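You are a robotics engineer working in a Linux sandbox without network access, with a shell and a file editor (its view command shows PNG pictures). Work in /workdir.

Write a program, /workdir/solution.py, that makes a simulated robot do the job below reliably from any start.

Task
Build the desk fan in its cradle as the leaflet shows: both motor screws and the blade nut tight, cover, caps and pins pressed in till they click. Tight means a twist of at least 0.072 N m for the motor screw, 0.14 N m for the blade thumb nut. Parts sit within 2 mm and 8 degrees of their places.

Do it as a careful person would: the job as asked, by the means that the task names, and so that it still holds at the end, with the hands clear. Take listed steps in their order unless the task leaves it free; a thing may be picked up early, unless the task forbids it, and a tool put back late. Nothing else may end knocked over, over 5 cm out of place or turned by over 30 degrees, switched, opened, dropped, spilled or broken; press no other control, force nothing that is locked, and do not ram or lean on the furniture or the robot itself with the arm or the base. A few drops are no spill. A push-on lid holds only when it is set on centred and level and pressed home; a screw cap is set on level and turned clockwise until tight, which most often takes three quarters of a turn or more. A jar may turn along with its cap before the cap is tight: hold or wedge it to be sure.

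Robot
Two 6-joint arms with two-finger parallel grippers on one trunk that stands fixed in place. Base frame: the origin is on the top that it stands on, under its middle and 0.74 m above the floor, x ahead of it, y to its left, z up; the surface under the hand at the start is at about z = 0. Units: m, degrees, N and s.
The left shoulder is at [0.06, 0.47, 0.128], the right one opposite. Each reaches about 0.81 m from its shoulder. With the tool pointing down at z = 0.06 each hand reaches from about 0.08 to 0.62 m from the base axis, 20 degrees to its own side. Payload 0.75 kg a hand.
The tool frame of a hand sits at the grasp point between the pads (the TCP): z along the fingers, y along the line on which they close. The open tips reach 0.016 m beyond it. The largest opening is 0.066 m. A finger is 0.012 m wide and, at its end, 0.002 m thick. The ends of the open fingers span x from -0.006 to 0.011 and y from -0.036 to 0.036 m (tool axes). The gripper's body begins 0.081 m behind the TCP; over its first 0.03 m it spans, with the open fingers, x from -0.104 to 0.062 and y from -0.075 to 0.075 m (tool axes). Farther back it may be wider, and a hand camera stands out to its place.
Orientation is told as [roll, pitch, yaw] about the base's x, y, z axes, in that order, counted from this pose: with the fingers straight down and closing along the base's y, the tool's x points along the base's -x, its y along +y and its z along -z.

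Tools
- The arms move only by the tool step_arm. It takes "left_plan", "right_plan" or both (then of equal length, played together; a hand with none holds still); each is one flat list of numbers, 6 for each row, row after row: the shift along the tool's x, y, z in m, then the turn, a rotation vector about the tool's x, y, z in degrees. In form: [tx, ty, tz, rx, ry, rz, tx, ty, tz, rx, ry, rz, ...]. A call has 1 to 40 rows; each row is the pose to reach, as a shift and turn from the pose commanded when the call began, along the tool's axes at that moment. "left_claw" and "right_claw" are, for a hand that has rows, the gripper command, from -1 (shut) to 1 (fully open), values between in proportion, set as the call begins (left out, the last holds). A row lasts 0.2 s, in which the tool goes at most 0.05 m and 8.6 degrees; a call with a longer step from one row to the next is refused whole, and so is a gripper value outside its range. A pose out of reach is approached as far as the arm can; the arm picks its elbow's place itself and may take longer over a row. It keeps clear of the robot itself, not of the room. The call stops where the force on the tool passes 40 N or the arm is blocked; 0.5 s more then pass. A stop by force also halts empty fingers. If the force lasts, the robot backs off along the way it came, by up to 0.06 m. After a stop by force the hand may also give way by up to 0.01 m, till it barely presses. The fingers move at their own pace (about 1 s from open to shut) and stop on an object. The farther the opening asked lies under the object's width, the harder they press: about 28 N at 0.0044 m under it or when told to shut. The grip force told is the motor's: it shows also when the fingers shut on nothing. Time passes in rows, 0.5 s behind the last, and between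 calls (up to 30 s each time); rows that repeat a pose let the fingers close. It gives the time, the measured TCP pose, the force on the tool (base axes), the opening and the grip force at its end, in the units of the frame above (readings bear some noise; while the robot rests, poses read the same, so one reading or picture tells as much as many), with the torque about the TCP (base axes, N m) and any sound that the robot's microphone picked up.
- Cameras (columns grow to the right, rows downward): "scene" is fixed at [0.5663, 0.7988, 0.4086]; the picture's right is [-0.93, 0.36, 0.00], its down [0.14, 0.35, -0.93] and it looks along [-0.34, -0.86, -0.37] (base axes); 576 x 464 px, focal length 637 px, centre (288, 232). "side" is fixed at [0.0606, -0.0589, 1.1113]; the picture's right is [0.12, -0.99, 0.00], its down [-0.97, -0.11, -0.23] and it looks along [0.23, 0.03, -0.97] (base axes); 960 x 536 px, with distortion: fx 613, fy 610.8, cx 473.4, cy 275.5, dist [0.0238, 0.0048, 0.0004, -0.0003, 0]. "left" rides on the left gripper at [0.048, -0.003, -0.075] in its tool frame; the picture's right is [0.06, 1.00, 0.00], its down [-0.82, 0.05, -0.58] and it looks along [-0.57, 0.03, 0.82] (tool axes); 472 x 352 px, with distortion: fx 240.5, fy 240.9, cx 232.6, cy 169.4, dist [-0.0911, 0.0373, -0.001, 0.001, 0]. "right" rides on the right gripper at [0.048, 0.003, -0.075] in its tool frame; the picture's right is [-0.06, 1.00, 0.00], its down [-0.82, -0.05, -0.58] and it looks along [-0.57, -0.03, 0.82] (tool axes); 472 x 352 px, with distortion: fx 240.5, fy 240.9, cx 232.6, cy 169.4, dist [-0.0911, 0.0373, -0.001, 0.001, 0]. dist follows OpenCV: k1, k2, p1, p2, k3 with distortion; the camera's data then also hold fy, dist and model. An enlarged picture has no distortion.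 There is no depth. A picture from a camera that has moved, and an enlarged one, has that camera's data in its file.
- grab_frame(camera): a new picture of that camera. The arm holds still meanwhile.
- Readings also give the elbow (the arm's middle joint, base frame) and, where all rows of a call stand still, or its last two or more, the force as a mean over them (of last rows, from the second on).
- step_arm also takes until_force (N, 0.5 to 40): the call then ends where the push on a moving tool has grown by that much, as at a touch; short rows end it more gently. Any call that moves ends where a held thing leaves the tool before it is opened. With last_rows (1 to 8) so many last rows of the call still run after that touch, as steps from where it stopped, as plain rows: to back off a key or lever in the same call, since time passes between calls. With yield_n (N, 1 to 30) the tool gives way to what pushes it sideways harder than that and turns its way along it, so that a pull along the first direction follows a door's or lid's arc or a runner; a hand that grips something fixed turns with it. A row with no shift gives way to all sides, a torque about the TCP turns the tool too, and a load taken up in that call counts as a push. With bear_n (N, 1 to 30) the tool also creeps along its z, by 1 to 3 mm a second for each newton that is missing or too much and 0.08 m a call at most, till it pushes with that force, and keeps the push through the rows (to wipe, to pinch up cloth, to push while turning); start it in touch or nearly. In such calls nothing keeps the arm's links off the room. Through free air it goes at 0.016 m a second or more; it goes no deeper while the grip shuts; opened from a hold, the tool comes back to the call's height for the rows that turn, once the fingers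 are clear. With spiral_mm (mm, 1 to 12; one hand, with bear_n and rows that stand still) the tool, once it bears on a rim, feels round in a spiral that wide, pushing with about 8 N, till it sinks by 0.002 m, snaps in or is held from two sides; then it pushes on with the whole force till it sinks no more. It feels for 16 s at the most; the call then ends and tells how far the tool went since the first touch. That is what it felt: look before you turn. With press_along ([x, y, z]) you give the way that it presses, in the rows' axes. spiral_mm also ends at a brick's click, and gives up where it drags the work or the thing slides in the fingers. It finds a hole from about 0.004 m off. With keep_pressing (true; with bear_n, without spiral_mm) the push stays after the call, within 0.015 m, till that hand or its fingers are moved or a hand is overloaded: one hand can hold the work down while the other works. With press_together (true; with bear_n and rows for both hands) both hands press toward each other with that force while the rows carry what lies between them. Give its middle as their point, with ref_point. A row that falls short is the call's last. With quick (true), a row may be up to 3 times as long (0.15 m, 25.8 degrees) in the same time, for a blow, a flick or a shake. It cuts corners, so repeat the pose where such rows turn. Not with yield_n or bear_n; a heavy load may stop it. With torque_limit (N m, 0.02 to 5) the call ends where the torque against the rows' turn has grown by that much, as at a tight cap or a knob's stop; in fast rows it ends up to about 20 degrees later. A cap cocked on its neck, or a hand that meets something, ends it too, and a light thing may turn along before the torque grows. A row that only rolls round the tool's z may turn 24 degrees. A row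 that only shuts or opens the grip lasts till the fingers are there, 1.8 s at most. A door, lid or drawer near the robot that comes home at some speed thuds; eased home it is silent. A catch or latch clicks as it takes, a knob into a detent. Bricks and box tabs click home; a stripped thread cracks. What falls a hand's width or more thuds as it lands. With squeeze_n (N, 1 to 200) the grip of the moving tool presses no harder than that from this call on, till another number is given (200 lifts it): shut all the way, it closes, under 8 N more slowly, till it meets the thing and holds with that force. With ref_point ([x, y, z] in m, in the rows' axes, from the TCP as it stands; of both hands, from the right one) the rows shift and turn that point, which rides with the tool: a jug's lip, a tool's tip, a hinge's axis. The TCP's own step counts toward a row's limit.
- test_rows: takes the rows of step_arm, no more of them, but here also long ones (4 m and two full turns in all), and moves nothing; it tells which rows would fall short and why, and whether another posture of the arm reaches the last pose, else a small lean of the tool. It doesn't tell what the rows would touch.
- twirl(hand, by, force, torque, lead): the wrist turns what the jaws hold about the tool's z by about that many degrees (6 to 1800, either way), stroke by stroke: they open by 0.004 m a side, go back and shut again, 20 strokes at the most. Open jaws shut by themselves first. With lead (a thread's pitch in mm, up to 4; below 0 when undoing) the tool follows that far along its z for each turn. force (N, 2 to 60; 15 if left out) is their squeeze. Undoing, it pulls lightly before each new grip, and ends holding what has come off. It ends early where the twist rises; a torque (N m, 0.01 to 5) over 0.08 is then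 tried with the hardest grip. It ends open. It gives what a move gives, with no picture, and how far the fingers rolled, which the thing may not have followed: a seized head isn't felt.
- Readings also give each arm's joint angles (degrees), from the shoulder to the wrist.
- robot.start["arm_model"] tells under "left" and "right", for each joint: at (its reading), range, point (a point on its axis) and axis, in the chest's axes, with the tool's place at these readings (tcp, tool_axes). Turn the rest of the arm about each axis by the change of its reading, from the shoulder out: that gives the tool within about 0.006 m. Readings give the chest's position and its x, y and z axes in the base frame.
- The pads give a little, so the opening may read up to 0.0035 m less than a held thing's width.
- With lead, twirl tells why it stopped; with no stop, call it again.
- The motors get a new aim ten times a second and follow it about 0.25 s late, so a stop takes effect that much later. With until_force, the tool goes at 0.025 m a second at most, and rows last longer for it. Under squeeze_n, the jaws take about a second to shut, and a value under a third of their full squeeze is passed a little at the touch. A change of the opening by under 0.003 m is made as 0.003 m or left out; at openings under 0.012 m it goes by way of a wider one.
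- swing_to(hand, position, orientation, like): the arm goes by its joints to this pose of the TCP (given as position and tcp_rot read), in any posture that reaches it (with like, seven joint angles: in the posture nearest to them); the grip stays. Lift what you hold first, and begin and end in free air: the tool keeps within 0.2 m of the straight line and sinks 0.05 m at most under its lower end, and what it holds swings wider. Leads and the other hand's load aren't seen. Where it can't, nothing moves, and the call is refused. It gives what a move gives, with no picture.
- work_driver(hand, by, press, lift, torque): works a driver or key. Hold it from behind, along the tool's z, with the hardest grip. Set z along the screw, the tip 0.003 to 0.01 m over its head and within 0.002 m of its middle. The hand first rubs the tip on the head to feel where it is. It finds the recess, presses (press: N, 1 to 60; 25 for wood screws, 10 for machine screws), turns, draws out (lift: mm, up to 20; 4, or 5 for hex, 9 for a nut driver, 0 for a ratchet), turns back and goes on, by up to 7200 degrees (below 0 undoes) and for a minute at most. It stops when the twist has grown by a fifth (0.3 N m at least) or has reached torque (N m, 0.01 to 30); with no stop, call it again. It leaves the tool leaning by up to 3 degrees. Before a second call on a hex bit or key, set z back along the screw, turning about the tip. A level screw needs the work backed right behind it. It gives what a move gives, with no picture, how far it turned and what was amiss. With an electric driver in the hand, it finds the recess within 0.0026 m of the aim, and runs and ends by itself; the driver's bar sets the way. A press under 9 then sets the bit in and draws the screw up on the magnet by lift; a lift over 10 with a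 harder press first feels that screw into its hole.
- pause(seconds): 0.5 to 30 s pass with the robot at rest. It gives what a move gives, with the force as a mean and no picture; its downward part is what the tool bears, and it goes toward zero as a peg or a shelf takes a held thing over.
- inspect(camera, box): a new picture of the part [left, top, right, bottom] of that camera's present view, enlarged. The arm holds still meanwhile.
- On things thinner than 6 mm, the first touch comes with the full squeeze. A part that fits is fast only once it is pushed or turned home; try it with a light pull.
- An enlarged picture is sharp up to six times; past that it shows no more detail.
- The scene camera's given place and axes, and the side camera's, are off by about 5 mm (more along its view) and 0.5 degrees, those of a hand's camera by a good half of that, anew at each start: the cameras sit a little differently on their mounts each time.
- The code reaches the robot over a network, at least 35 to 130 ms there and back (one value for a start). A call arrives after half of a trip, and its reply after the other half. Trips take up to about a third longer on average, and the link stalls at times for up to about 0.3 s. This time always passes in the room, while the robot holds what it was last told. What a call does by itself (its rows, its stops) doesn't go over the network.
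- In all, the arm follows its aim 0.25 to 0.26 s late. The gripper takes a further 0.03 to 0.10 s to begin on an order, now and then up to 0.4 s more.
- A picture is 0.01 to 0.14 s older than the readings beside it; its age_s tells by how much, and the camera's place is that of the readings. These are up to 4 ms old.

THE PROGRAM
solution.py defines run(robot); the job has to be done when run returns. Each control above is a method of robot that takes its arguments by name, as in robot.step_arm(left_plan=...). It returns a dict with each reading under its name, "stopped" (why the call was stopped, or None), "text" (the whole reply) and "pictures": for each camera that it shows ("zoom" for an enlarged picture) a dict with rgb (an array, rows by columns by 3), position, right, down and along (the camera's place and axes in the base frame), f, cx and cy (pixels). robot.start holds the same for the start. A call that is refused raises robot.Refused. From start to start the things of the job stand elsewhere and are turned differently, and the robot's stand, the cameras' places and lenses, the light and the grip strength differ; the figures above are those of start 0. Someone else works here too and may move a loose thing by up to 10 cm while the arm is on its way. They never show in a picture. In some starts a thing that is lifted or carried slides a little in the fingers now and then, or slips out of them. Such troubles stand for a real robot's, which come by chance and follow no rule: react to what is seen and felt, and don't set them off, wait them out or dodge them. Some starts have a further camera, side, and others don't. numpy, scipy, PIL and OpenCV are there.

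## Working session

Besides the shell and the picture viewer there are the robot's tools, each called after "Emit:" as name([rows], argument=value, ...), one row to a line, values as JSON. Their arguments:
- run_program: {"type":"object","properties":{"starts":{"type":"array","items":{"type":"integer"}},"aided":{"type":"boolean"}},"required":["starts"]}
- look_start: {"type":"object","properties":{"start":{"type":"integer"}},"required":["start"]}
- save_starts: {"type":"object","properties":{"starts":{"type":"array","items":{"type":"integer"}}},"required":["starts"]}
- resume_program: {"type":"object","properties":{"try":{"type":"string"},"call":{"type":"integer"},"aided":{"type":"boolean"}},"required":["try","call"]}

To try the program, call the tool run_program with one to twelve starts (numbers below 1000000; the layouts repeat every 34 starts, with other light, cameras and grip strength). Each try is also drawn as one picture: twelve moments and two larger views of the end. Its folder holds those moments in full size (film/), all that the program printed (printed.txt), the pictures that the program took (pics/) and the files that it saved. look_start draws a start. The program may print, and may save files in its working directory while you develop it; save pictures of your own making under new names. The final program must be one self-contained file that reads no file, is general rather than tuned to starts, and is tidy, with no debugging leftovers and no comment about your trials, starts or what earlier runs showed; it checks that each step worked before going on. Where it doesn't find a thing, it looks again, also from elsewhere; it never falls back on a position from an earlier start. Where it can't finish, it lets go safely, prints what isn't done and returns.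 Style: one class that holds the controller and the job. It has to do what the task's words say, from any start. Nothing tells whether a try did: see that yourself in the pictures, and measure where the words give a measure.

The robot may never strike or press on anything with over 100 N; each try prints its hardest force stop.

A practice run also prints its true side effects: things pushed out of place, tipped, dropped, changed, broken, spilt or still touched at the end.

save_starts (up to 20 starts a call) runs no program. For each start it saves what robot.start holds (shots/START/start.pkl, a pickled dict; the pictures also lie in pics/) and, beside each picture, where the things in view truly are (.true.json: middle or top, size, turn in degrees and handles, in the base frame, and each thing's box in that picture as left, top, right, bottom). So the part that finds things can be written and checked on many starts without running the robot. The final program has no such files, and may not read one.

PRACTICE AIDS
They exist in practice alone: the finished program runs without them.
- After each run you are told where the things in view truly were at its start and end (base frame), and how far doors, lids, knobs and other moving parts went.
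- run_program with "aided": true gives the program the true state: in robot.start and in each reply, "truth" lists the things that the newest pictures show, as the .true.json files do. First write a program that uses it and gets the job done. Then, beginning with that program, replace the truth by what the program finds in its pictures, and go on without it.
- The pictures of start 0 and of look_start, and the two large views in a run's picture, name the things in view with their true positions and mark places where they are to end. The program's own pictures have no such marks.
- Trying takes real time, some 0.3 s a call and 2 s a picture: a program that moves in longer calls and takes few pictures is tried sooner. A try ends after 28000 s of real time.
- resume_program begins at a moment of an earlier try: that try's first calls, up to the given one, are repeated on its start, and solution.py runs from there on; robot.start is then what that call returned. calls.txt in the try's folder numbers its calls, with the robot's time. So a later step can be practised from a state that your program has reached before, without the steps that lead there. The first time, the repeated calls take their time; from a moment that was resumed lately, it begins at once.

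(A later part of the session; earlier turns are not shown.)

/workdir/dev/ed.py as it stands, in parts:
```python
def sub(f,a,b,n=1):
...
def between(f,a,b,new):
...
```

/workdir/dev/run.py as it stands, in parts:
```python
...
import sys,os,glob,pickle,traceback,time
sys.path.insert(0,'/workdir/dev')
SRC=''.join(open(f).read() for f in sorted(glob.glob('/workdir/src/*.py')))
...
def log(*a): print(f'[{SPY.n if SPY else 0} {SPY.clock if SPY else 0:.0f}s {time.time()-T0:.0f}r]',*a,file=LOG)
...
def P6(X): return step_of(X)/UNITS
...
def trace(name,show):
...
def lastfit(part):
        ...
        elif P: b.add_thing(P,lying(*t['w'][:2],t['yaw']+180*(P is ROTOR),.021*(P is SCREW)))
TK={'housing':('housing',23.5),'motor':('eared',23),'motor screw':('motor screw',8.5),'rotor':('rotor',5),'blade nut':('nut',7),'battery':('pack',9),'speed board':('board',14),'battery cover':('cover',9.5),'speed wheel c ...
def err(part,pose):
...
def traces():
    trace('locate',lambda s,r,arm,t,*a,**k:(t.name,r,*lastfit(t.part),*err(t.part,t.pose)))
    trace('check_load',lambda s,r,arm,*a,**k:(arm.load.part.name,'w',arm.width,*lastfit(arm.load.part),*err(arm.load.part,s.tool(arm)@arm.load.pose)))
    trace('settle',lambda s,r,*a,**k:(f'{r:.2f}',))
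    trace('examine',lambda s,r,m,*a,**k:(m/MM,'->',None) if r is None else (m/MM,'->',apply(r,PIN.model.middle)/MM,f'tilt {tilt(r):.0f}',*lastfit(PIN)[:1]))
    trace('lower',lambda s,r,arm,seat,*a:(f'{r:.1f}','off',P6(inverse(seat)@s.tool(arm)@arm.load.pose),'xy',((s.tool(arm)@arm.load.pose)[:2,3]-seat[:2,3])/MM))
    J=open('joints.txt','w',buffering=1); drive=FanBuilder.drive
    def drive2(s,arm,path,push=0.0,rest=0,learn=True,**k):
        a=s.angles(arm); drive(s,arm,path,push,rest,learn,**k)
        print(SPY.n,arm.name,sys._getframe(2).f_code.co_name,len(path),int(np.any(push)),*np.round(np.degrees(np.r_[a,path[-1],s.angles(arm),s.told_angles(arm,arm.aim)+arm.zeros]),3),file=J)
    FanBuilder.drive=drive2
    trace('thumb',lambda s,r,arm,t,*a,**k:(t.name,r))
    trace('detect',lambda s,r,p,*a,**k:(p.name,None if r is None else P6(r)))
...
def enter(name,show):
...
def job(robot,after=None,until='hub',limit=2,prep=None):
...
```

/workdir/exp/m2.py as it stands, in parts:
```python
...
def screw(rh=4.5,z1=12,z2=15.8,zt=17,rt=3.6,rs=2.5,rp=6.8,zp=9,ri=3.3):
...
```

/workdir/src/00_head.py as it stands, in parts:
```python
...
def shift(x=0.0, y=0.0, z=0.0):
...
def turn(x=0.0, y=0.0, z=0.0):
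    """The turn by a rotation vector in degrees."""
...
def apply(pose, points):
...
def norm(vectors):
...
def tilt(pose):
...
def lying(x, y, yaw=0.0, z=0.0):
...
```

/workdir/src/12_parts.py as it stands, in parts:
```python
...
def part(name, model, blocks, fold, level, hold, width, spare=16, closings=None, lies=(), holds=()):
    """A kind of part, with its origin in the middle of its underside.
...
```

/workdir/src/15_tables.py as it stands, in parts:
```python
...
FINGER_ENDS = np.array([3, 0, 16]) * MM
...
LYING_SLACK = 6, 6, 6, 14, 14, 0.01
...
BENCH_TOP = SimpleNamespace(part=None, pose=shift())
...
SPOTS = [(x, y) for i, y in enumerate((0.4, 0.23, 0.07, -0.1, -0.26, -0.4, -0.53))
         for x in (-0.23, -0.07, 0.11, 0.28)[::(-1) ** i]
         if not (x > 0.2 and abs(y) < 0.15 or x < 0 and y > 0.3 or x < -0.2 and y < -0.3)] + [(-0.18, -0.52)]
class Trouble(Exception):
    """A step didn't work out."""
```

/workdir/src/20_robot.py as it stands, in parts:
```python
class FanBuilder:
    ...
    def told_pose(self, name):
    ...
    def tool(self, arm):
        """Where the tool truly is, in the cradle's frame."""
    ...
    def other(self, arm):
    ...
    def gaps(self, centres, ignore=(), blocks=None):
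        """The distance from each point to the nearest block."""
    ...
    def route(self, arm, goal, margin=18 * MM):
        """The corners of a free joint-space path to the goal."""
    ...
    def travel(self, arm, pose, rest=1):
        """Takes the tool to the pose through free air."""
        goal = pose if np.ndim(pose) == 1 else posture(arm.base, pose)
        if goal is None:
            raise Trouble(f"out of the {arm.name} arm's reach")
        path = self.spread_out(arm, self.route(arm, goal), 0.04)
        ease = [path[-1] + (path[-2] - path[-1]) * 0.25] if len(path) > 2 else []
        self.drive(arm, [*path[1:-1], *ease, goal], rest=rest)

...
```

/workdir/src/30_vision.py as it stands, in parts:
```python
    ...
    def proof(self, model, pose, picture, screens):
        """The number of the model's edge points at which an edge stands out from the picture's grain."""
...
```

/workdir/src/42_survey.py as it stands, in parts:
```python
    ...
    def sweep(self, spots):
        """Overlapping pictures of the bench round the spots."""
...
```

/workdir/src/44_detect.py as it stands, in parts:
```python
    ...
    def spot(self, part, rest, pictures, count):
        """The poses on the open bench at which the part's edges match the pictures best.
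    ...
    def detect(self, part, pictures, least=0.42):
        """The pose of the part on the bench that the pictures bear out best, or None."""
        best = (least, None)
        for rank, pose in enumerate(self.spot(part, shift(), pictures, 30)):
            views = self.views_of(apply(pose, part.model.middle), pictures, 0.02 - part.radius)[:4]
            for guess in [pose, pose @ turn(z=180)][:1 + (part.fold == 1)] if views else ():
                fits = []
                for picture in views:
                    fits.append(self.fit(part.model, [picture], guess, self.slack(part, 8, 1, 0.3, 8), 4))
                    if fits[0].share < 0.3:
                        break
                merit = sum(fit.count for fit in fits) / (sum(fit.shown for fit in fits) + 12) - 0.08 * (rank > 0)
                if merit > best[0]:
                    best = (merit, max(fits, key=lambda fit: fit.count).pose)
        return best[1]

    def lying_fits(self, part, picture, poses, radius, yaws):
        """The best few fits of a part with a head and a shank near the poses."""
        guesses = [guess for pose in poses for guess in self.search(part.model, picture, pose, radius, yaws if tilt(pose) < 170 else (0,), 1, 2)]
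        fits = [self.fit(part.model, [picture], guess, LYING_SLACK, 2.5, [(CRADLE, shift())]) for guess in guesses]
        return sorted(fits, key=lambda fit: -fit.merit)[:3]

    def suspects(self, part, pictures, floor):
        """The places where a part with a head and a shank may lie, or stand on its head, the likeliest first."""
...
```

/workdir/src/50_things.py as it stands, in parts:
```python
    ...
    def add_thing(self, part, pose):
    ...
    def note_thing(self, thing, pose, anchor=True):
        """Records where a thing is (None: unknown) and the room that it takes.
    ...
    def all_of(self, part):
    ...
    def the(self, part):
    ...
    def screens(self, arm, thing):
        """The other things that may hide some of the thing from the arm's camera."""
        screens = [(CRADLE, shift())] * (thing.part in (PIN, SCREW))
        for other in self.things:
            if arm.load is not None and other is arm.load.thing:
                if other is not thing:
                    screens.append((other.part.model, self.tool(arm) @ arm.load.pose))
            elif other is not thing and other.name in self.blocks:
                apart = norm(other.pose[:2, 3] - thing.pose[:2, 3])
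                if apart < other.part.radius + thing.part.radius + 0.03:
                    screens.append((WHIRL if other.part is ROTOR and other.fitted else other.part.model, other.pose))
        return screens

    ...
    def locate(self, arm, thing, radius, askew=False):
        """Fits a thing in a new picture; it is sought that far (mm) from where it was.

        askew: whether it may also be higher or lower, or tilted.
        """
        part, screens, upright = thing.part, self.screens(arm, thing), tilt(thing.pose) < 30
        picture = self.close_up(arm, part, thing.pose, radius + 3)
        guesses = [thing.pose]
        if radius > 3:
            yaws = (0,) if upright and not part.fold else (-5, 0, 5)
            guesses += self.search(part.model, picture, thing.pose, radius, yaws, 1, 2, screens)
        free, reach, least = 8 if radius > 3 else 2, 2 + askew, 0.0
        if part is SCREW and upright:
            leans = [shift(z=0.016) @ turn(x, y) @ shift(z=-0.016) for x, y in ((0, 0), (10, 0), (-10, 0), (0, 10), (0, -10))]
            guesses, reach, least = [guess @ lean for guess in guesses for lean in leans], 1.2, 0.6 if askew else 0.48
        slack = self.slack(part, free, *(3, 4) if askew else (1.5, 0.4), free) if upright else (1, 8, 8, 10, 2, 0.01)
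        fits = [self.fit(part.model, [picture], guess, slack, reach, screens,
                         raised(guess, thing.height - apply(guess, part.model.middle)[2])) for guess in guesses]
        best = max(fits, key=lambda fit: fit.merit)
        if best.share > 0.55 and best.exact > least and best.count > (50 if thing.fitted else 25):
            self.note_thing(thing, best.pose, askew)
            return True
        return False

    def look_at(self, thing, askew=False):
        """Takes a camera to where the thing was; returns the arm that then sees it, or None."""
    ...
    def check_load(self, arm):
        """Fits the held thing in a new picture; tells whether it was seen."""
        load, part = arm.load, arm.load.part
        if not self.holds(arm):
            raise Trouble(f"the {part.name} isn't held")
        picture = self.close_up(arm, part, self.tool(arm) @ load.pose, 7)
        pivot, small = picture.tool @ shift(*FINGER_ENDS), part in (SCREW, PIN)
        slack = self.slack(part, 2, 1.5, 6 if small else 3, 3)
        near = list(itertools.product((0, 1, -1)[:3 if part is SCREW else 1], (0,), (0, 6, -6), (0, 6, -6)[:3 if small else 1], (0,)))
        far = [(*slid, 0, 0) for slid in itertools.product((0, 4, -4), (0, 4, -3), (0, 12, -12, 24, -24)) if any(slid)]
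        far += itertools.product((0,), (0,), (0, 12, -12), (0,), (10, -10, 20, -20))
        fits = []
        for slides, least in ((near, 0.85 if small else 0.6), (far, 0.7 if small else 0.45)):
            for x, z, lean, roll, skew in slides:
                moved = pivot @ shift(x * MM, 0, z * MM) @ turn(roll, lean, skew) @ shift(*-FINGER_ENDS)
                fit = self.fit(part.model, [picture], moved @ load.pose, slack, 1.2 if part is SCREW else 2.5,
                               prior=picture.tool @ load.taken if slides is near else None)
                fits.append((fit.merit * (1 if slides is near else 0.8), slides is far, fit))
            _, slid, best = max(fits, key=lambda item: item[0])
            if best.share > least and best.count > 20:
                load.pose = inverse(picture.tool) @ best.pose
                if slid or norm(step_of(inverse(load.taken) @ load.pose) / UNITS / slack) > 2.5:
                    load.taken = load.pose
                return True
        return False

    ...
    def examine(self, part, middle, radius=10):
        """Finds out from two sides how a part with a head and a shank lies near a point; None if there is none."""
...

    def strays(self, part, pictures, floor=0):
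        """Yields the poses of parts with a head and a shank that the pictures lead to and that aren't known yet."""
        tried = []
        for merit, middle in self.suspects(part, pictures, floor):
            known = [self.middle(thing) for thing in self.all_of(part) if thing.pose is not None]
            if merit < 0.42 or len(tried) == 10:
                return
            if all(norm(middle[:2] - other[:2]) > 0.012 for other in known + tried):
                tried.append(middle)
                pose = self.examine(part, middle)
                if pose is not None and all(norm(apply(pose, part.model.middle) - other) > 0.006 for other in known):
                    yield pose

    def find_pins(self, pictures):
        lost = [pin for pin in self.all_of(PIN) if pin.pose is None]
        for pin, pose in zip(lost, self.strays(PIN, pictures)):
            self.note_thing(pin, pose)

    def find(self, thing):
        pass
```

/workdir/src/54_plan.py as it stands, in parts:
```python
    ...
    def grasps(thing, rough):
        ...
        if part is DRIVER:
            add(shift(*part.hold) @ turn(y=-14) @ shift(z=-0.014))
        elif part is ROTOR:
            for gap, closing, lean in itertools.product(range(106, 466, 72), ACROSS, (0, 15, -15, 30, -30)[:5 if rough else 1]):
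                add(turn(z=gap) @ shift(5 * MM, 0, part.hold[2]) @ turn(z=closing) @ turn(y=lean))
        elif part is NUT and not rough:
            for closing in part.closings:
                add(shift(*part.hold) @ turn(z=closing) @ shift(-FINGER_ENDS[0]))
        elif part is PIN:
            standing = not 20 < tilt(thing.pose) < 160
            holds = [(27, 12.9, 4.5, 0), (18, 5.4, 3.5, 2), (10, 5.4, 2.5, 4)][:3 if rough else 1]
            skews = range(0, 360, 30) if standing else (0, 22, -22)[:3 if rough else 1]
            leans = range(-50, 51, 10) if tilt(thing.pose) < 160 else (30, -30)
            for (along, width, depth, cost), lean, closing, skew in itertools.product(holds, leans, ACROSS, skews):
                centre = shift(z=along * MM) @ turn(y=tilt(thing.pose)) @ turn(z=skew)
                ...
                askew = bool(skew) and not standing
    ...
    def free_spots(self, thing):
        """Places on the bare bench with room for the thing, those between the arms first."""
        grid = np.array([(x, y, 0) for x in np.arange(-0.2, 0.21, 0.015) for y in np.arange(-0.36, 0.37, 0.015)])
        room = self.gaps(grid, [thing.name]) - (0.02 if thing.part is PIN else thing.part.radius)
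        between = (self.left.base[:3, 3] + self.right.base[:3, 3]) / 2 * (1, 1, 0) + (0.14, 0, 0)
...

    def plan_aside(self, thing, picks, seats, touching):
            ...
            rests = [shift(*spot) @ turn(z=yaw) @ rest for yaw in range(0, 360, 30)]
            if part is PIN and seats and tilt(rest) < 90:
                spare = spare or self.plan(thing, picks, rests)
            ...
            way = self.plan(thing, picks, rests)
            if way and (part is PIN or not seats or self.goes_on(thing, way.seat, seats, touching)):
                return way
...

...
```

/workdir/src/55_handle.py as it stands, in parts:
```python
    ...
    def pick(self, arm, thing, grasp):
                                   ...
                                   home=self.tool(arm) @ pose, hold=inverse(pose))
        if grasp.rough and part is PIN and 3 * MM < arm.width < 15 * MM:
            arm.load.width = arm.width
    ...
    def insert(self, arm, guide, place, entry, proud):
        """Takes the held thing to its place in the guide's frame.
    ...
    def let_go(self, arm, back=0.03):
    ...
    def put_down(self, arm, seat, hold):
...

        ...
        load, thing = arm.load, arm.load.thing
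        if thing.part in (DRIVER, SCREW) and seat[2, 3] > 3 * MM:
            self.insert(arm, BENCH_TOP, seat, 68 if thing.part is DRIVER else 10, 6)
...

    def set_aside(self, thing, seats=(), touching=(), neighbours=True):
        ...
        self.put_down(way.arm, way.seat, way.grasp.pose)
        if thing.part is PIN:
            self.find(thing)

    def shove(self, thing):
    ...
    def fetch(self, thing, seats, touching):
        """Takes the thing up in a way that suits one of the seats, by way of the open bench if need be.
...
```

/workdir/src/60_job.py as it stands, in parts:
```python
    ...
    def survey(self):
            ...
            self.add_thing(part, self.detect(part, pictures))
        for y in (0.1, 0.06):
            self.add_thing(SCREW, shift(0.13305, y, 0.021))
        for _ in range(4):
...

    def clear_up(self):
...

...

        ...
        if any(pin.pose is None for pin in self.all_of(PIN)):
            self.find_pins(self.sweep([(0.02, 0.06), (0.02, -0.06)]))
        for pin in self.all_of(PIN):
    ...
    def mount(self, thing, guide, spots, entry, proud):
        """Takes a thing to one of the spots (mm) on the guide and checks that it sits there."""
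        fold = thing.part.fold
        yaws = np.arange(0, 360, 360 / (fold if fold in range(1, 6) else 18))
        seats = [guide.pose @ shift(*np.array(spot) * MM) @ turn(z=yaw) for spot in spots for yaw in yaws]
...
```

```bash
cd /workdir/dev; python3 - <<'E'
from ed import *
between('src/50_things.py','    def strays(self',None,'''    def strays(self, part, pictures, floor=0):
        """Yields the poses of parts with a head and a shank that the pictures lead to and that aren't known yet."""
        tried = []
        for middle in self.suspects(part, pictures, floor):
            known = [self.middle(thing) for thing in self.all_of(part) if thing.pose is not None]
            if all(norm(middle[:2] - other[:2]) > 0.011 for other in known + tried):
                tried.append(middle)
                pose = self.examine(part, middle)
                if pose is not None and all(norm(apply(pose, part.model.middle) - other) > 0.006 for other in known):
                    yield pose

    def find_pins(self, pictures):
        lost = [pin for pin in self.all_of(PIN) if pin.pose is None]
        for pin, pose in zip(lost, self.strays(PIN, pictures)):
            self.note_thing(pin, pose)

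    def find(self, thing):
        """Looks for a thing where it was last, then round about, then all over the bench."""
        last, rounds = (thing.part, thing.pose), [SPOTS, [(x + 0.06, y - 0.07) for x, y in SPOTS]]
        upright, tipped = (MOTOR, TIPPED_MOTOR) if thing.part in (MOTOR, TIPPED_MOTOR) else [thing.part] * 2

        def note(part, pose):
            thing.part = part
            self.note_thing(thing, pose)
            return pose is not None

        if thing.pose is not None:
            x, y, _ = self.middle(thing)
            if tilt(thing.pose) < 30 and (self.look_at(thing, True) or self.look_at(thing, True)):
                return
            note(upright, None)
            if tipped.lies and note(tipped, self.examine(tipped, np.array([x, y, tipped.level * MM]))):
                return
            rounds = [[(x, y)], [(x + 0.08 * a, y + 0.08 * b) for a, b in CORNERS]] + rounds
        for spots in rounds:
            pictures = self.sweep(spots)
            if not upright.lies and note(upright, self.detect(upright, pictures, 0.42 if len(spots) > 4 else 0.55)) and self.look_at(thing):
                return
            note(upright, None)
            if tipped.lies and note(tipped, next(self.strays(tipped, pictures), None)):
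                return
        note(*last)
        raise Trouble(f"the {thing.part.name} wasn't found")
''')
sub('src/50_things.py','''        screens = [(CRADLE, shift())] * (thing.part in (PIN, SCREW))''','''        screens = [(CRADLE, shift())] * bool(thing.part.lies)''')
sub('src/50_things.py','''            yaws = (0,) if upright and not part.fold else (-5, 0, 5)
''','''            yaws = (0,) if upright and not part.fold else range(0, 360 // part.fold, 4) if upright and radius > 10 else (-5, 0, 5)
''')
sub('src/50_things.py','''        if best.share > 0.55 and best.exact > least and best.count > (50 if thing.fitted else 25):
''','''        clear = self.proof(part.model, best.pose, picture, screens) > best.shown * (0.3 if part is SCREW else 0.45)
        if clear and best.share > 0.5 and best.exact > least and best.count > (50 if thing.fitted else 25):
''')
sub('src/50_things.py','''picture.tool @ shift(*FINGER_ENDS), part in (SCREW, PIN)''','''picture.tool @ shift(*FINGER_ENDS), part in (SCREW, PIN)''')
# grasps
sub('src/54_plan.py','''        elif part is PIN:
            standing = not 20 < tilt(thing.pose) < 160
            holds = [(27, 12.9, 4.5, 0), (18, 5.4, 3.5, 2), (10, 5.4, 2.5, 4)][:3 if rough else 1]
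''','''        elif part is PIN or part.lies and tilt(thing.pose) > 30:
            standing, holds = not 20 < tilt(thing.pose) < 160, part.holds[:3 if rough else 1]
''')
sub('src/54_plan.py','''- (0.02 if thing.part is PIN else thing.part.radius)''','''- max(thing.part.radius, thing.part.model.middle[2] + 4 * MM)''')
sub('src/54_plan.py','''        if part is PIN:
            rest = turn(y=-115 if tilt(thing.pose) > 160 else -80) @ shift(*-part.model.middle)''','''        if part.lies:
            rest = lie(part, 0, -115 if tilt(thing.pose) > 160 else -part.lies[0][1])''')
sub('src/54_plan.py','''            if part is PIN and seats and tilt(rest) < 90:''','''            if part.lies and seats and tilt(rest) < 100:''')
sub('src/54_plan.py','''            if way and (part is PIN or not seats''','''            if way and (part.lies or not seats''')
sub('src/55_handle.py','''if grasp.rough and part is PIN and 3''','''if grasp.rough and part.lies and 3''')
sub('src/55_handle.py','''if thing.part in (DRIVER, SCREW) and seat[2, 3] > 3 * MM:''','''if thing.part in (DRIVER, SCREW) and tilt(seat) < 30:''')
sub('src/55_handle.py','''        if thing.part is PIN:
            self.find(thing)
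''','''        if thing.part.lies:
            self.find(thing)

    def stand_up(self, thing):
        """Puts a screw that has fallen back in the rack, or a tipped motor back on its base."""
        if thing.part is SCREW:
            standing = [screw.pose[:3, 3] for screw in self.all_of(SCREW) if screw.pose is not None]
            spots = [spot for spot in POSTS[:4] if norm(standing - spot).min() > 0.01]
        else:
            spots = self.free_spots(thing)[:6]
        way = self.fetch(thing, [shift(*spot) @ turn(z=yaw) for spot in spots for yaw in range(0, 360, 30)], ["rack"])
        self.insert(way.arm, BENCH_TOP, way.seat, *(9, 5) if thing.part is SCREW else (3, 3))
        self.let_go(way.arm)
        thing.part = MOTOR if thing.part is TIPPED_MOTOR else thing.part
        self.note_thing(thing, way.seat)
        self.find(thing)
''')
sub('src/15_tables.py','''LYING_SLACK''','''# Where a screw's tip is in each post of the rack.
POSTS = np.array([(133.05, y, 21) for y in range(100, -101, -40)]) * MM
LYING_SLACK''')
sub('src/60_job.py','''        for y in (0.1, 0.06):
            self.add_thing(SCREW, shift(0.13305, y, 0.021))''','''        for spot in POSTS[:2]:
            self.add_thing(SCREW, shift(*spot))''')
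sub('src/60_job.py','''            self.find_pins(self.sweep([(0.02, 0.06), (0.02, -0.06)]))''','''            flat = [thing.pose[:2, 3] for thing in (self.the(ROTOR), self.the(HUB)) if thing.pose is not None]
            self.find_pins(self.sweep([(0.02, 0.06), (0.02, -0.06), *flat]))''')
sub('src/60_job.py','''        fold = thing.part.fold
''','''        while thing.part is not PIN and tilt(thing.pose) > 30:
            self.stand_up(thing)
        fold = thing.part.fold
''')
sub('src/60_job.py','''        while thing.part is not PIN and tilt(thing.pose) > 30:
            self.stand_up(thing)
''','''        if thing.part is not PIN and tilt(thing.pose) > 30:
            self.stand_up(thing)
''')
sub('src/55_handle.py','''        self.note_thing(thing, way.seat)
        self.find(thing)
''','''        self.note_thing(thing, way.seat)
        if not self.look_at(thing, True):
            raise Trouble(f"the {thing.part.name} doesn't stand")
''')
sub('src/20_robot.py','''self.route(arm, goal), 0.04)''','''self.route(arm, goal), 0.04 if arm.load is None else 0.018)''')
# detect: not on another part
sub('src/44_detect.py','''        best = (least, None)
        for rank, pose in enumerate(self.spot(part, shift(), pictures, 30)):
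''','''        best, others = (least, None), np.vstack([self.blocks[thing.name] for thing in self.things if thing.name in self.blocks])
        poses = [pose for pose in self.spot(part, shift(), pictures, 30) if self.gaps(pose[:3, 3], blocks=others) > 0]
        for rank, pose in enumerate(poses):
''')
sub('dev/run.py','''trace('examine',lambda s,r,m,*a,**k:(m/MM,'->',None) if r is None else (m/MM,'->',apply(r,PIN.model.middle)/MM,f'tilt {tilt(r):.0f}',*lastfit(PIN)[:1]))''','''trace('examine',lambda s,r,p,m,*a,**k:(np.round(m/MM),'->',None) if r is None else (np.round(m/MM),'->',p.name,apply(r,p.model.middle)/MM,f'tilt {tilt(r):.0f}',*lastfit(p)[:1]))
    enter('stand_up',lambda s,t:(t.name,))''')
sub('dev/run.py',"""'motor':('eared',23),""","""'motor':('eared',23),'tipped motor':('eared',23),""")
E
cd ..; grep -n "^6 \|^18 " ck/index.txt; grep -n "^347 \|^348 " runs/065_start6/calls.txt; cat > solution.py <<'E'
import sys; sys.path.insert(0,'/workdir/dev')
from run import *
import run as R
@guarded
def run(robot):
    def prep(b):
        m=b.the(MOTOR); b.note_thing(m,lying(*np.array(b.tool(b.left)[:2,3]),0))
        for a in b.arms: a.aim=b.told_pose(a.name); a.adrift=True
        b.find(m); log('found',m.part.name,P6(m.pose))
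    job(robot,after='housing',until='screws',limit=3,prep=prep)
E
```

```text
61:18 cal 064_start18 95
114:6 cal 065_start6 80
115:18 cal 065_start18 95
124:18 survey 065_start18 251
125:6 survey 065_start6 239
134:6 clear 065_start6 290
137:6 housing 065_start6 327
138:18 clear 065_start18 334
140:18 housing 065_start18 369
142:18 motor 065_start18 411
147:18 screws 065_start18 468
151:18 tight 065_start18 549
156:18 rotor 065_start18 588
168:18 nut 065_start18 701
173:18 battery 065_start18 756
176:18 board 065_start18 786
177:18 cover 065_start18 827
178:18 wheel 065_start18 861
179:18 guard 065_start18 896
347:347 620.9 s step_arm
348:348 621.7 s swing_to
```

Emit:
resume_program(try="065_start6", call=347, aided=true)

```text
start 6: the program ran to its end; ended at 875 s after 214 calls; force stops 0; side effects: none; picture: runs/066_start6/film.png
truly, at the start (base frame, m): desk fan housing middle [0.254, 0.204, 0.024], turned 21.0 degrees; eared motor middle [0.475, 0.242, 0.023], turned -55.0 degrees; fan rotor middle [0.552, -0.421, 0.005], turned 166.0 degrees; battery pack middle [0.518, 0.38, 0.009], turned -119.0 degrees; speed board middle [0.403, -0.409, 0.014], turned -91.0 degrees; front guard middle [0.335, -0.299, 0.014], turned 0.0 degrees; motor screw middle [0.45, 0.055, 0.03], turned 0.0 degrees; motor screw middle [0.45, 0.015, 0.03], turned 0.0 degrees; push pin middle [0.546, -0.361, 0.005], turned -104.0 degrees; push pin middle [0.266, -0.107, 0.013], turned -55.0 degrees; push pin middle [0.51, -0.306, 0.005], turned -153.0 degrees; push pin middle [0.48, 0.066, 0.007], turned 68.0 degrees; blade thumb nut middle [0.598, 0.221, 0.007], turned -79.0 degrees; battery cover middle [0.233, -0.463, 0.01], turned 126.0 degrees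; speed wheel cap middle [0.444, -0.285, 0.007], turned -173.0 degrees; hub cap middle [0.12, -0.175, 0.005], turned 153.0 degrees
truly, at the end (base frame, m): desk fan housing middle [0.318, -0.045, 0.032], turned 0.0 degrees; eared motor middle [0.507, 0.252, 0.014], turned -58.0 degrees; fan rotor middle [0.552, -0.421, 0.005], turned 166.0 degrees; battery pack middle [0.518, 0.38, 0.009], turned -119.0 degrees; speed board middle [0.403, -0.409, 0.014], turned -91.0 degrees; front guard middle [0.335, -0.299, 0.014], turned 0.0 degrees; motor screw middle [0.45, 0.055, 0.03], turned 0.0 degrees; motor screw middle [0.45, 0.015, 0.03], turned 0.0 degrees; push pin middle [0.546, -0.361, 0.005], turned -104.0 degrees; push pin middle [0.177, -0.001, 0.005], turned -94.0 degrees; push pin middle [0.51, -0.306, 0.005], turned -153.0 degrees; push pin middle [0.48, 0.066, 0.007], turned 68.0 degrees; blade thumb nut middle [0.598, 0.221, 0.007], turned -79.0 degrees; battery cover middle [0.233, -0.463, 0.01], turned 126.0 degrees; speed wheel cap middle [0.444, -0.285, 0.007], turned -173.0 degrees; hub cap middle [0.12, -0.175, 0.005], turned 153.0 degrees
066_start6 last ck []
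Traceback (most recent call last):
  File "/workdir/dev/run.py", line 88, in run
    try: fn(robot)
  File "solution.py", line 10, in run
    job(robot,after='housing',until='screws',limit=3,prep=prep)
  File "/workdir/dev/run.py", line 154, in job
    log('=====',name); step()
  File "fan", line 2005, in <lambda>
    "motor": lambda: put(the(MOTOR), the(HOUSING), [(0, 29, 3)], 12.1, 3),
  File "fan", line 1275, in the
    return self.all_of(part)[0]
IndexError: list index out of range
```

```bash
cd /workdir; ls; wc -l src/*.py; cat solution.py
```

```text
ck
data
dev
exp
pics
runs
shots
solution.py
src
start0
v
   142 src/00_head.py
    70 src/10_models.py
   156 src/12_parts.py
    52 src/15_tables.py
   313 src/20_robot.py
   192 src/30_vision.py
   108 src/40_look.py
    66 src/42_survey.py
   141 src/44_detect.py
   207 src/50_things.py
   113 src/54_plan.py
   215 src/55_handle.py
   262 src/60_job.py
  2037 total
import sys; sys.path.insert(0,'/workdir/dev')
from run import *
import run as R
@guarded
def run(robot):
    def prep(b):
        m=b.the(MOTOR); b.note_thing(m,lying(*np.array(b.tool(b.left)[:2,3]),0))
        for a in b.arms: a.aim=b.told_pose(a.name); a.adrift=True
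        b.find(m); log('found',m.part.name,P6(m.pose))
    job(robot,after='housing',until='screws',limit=3,prep=prep)
```

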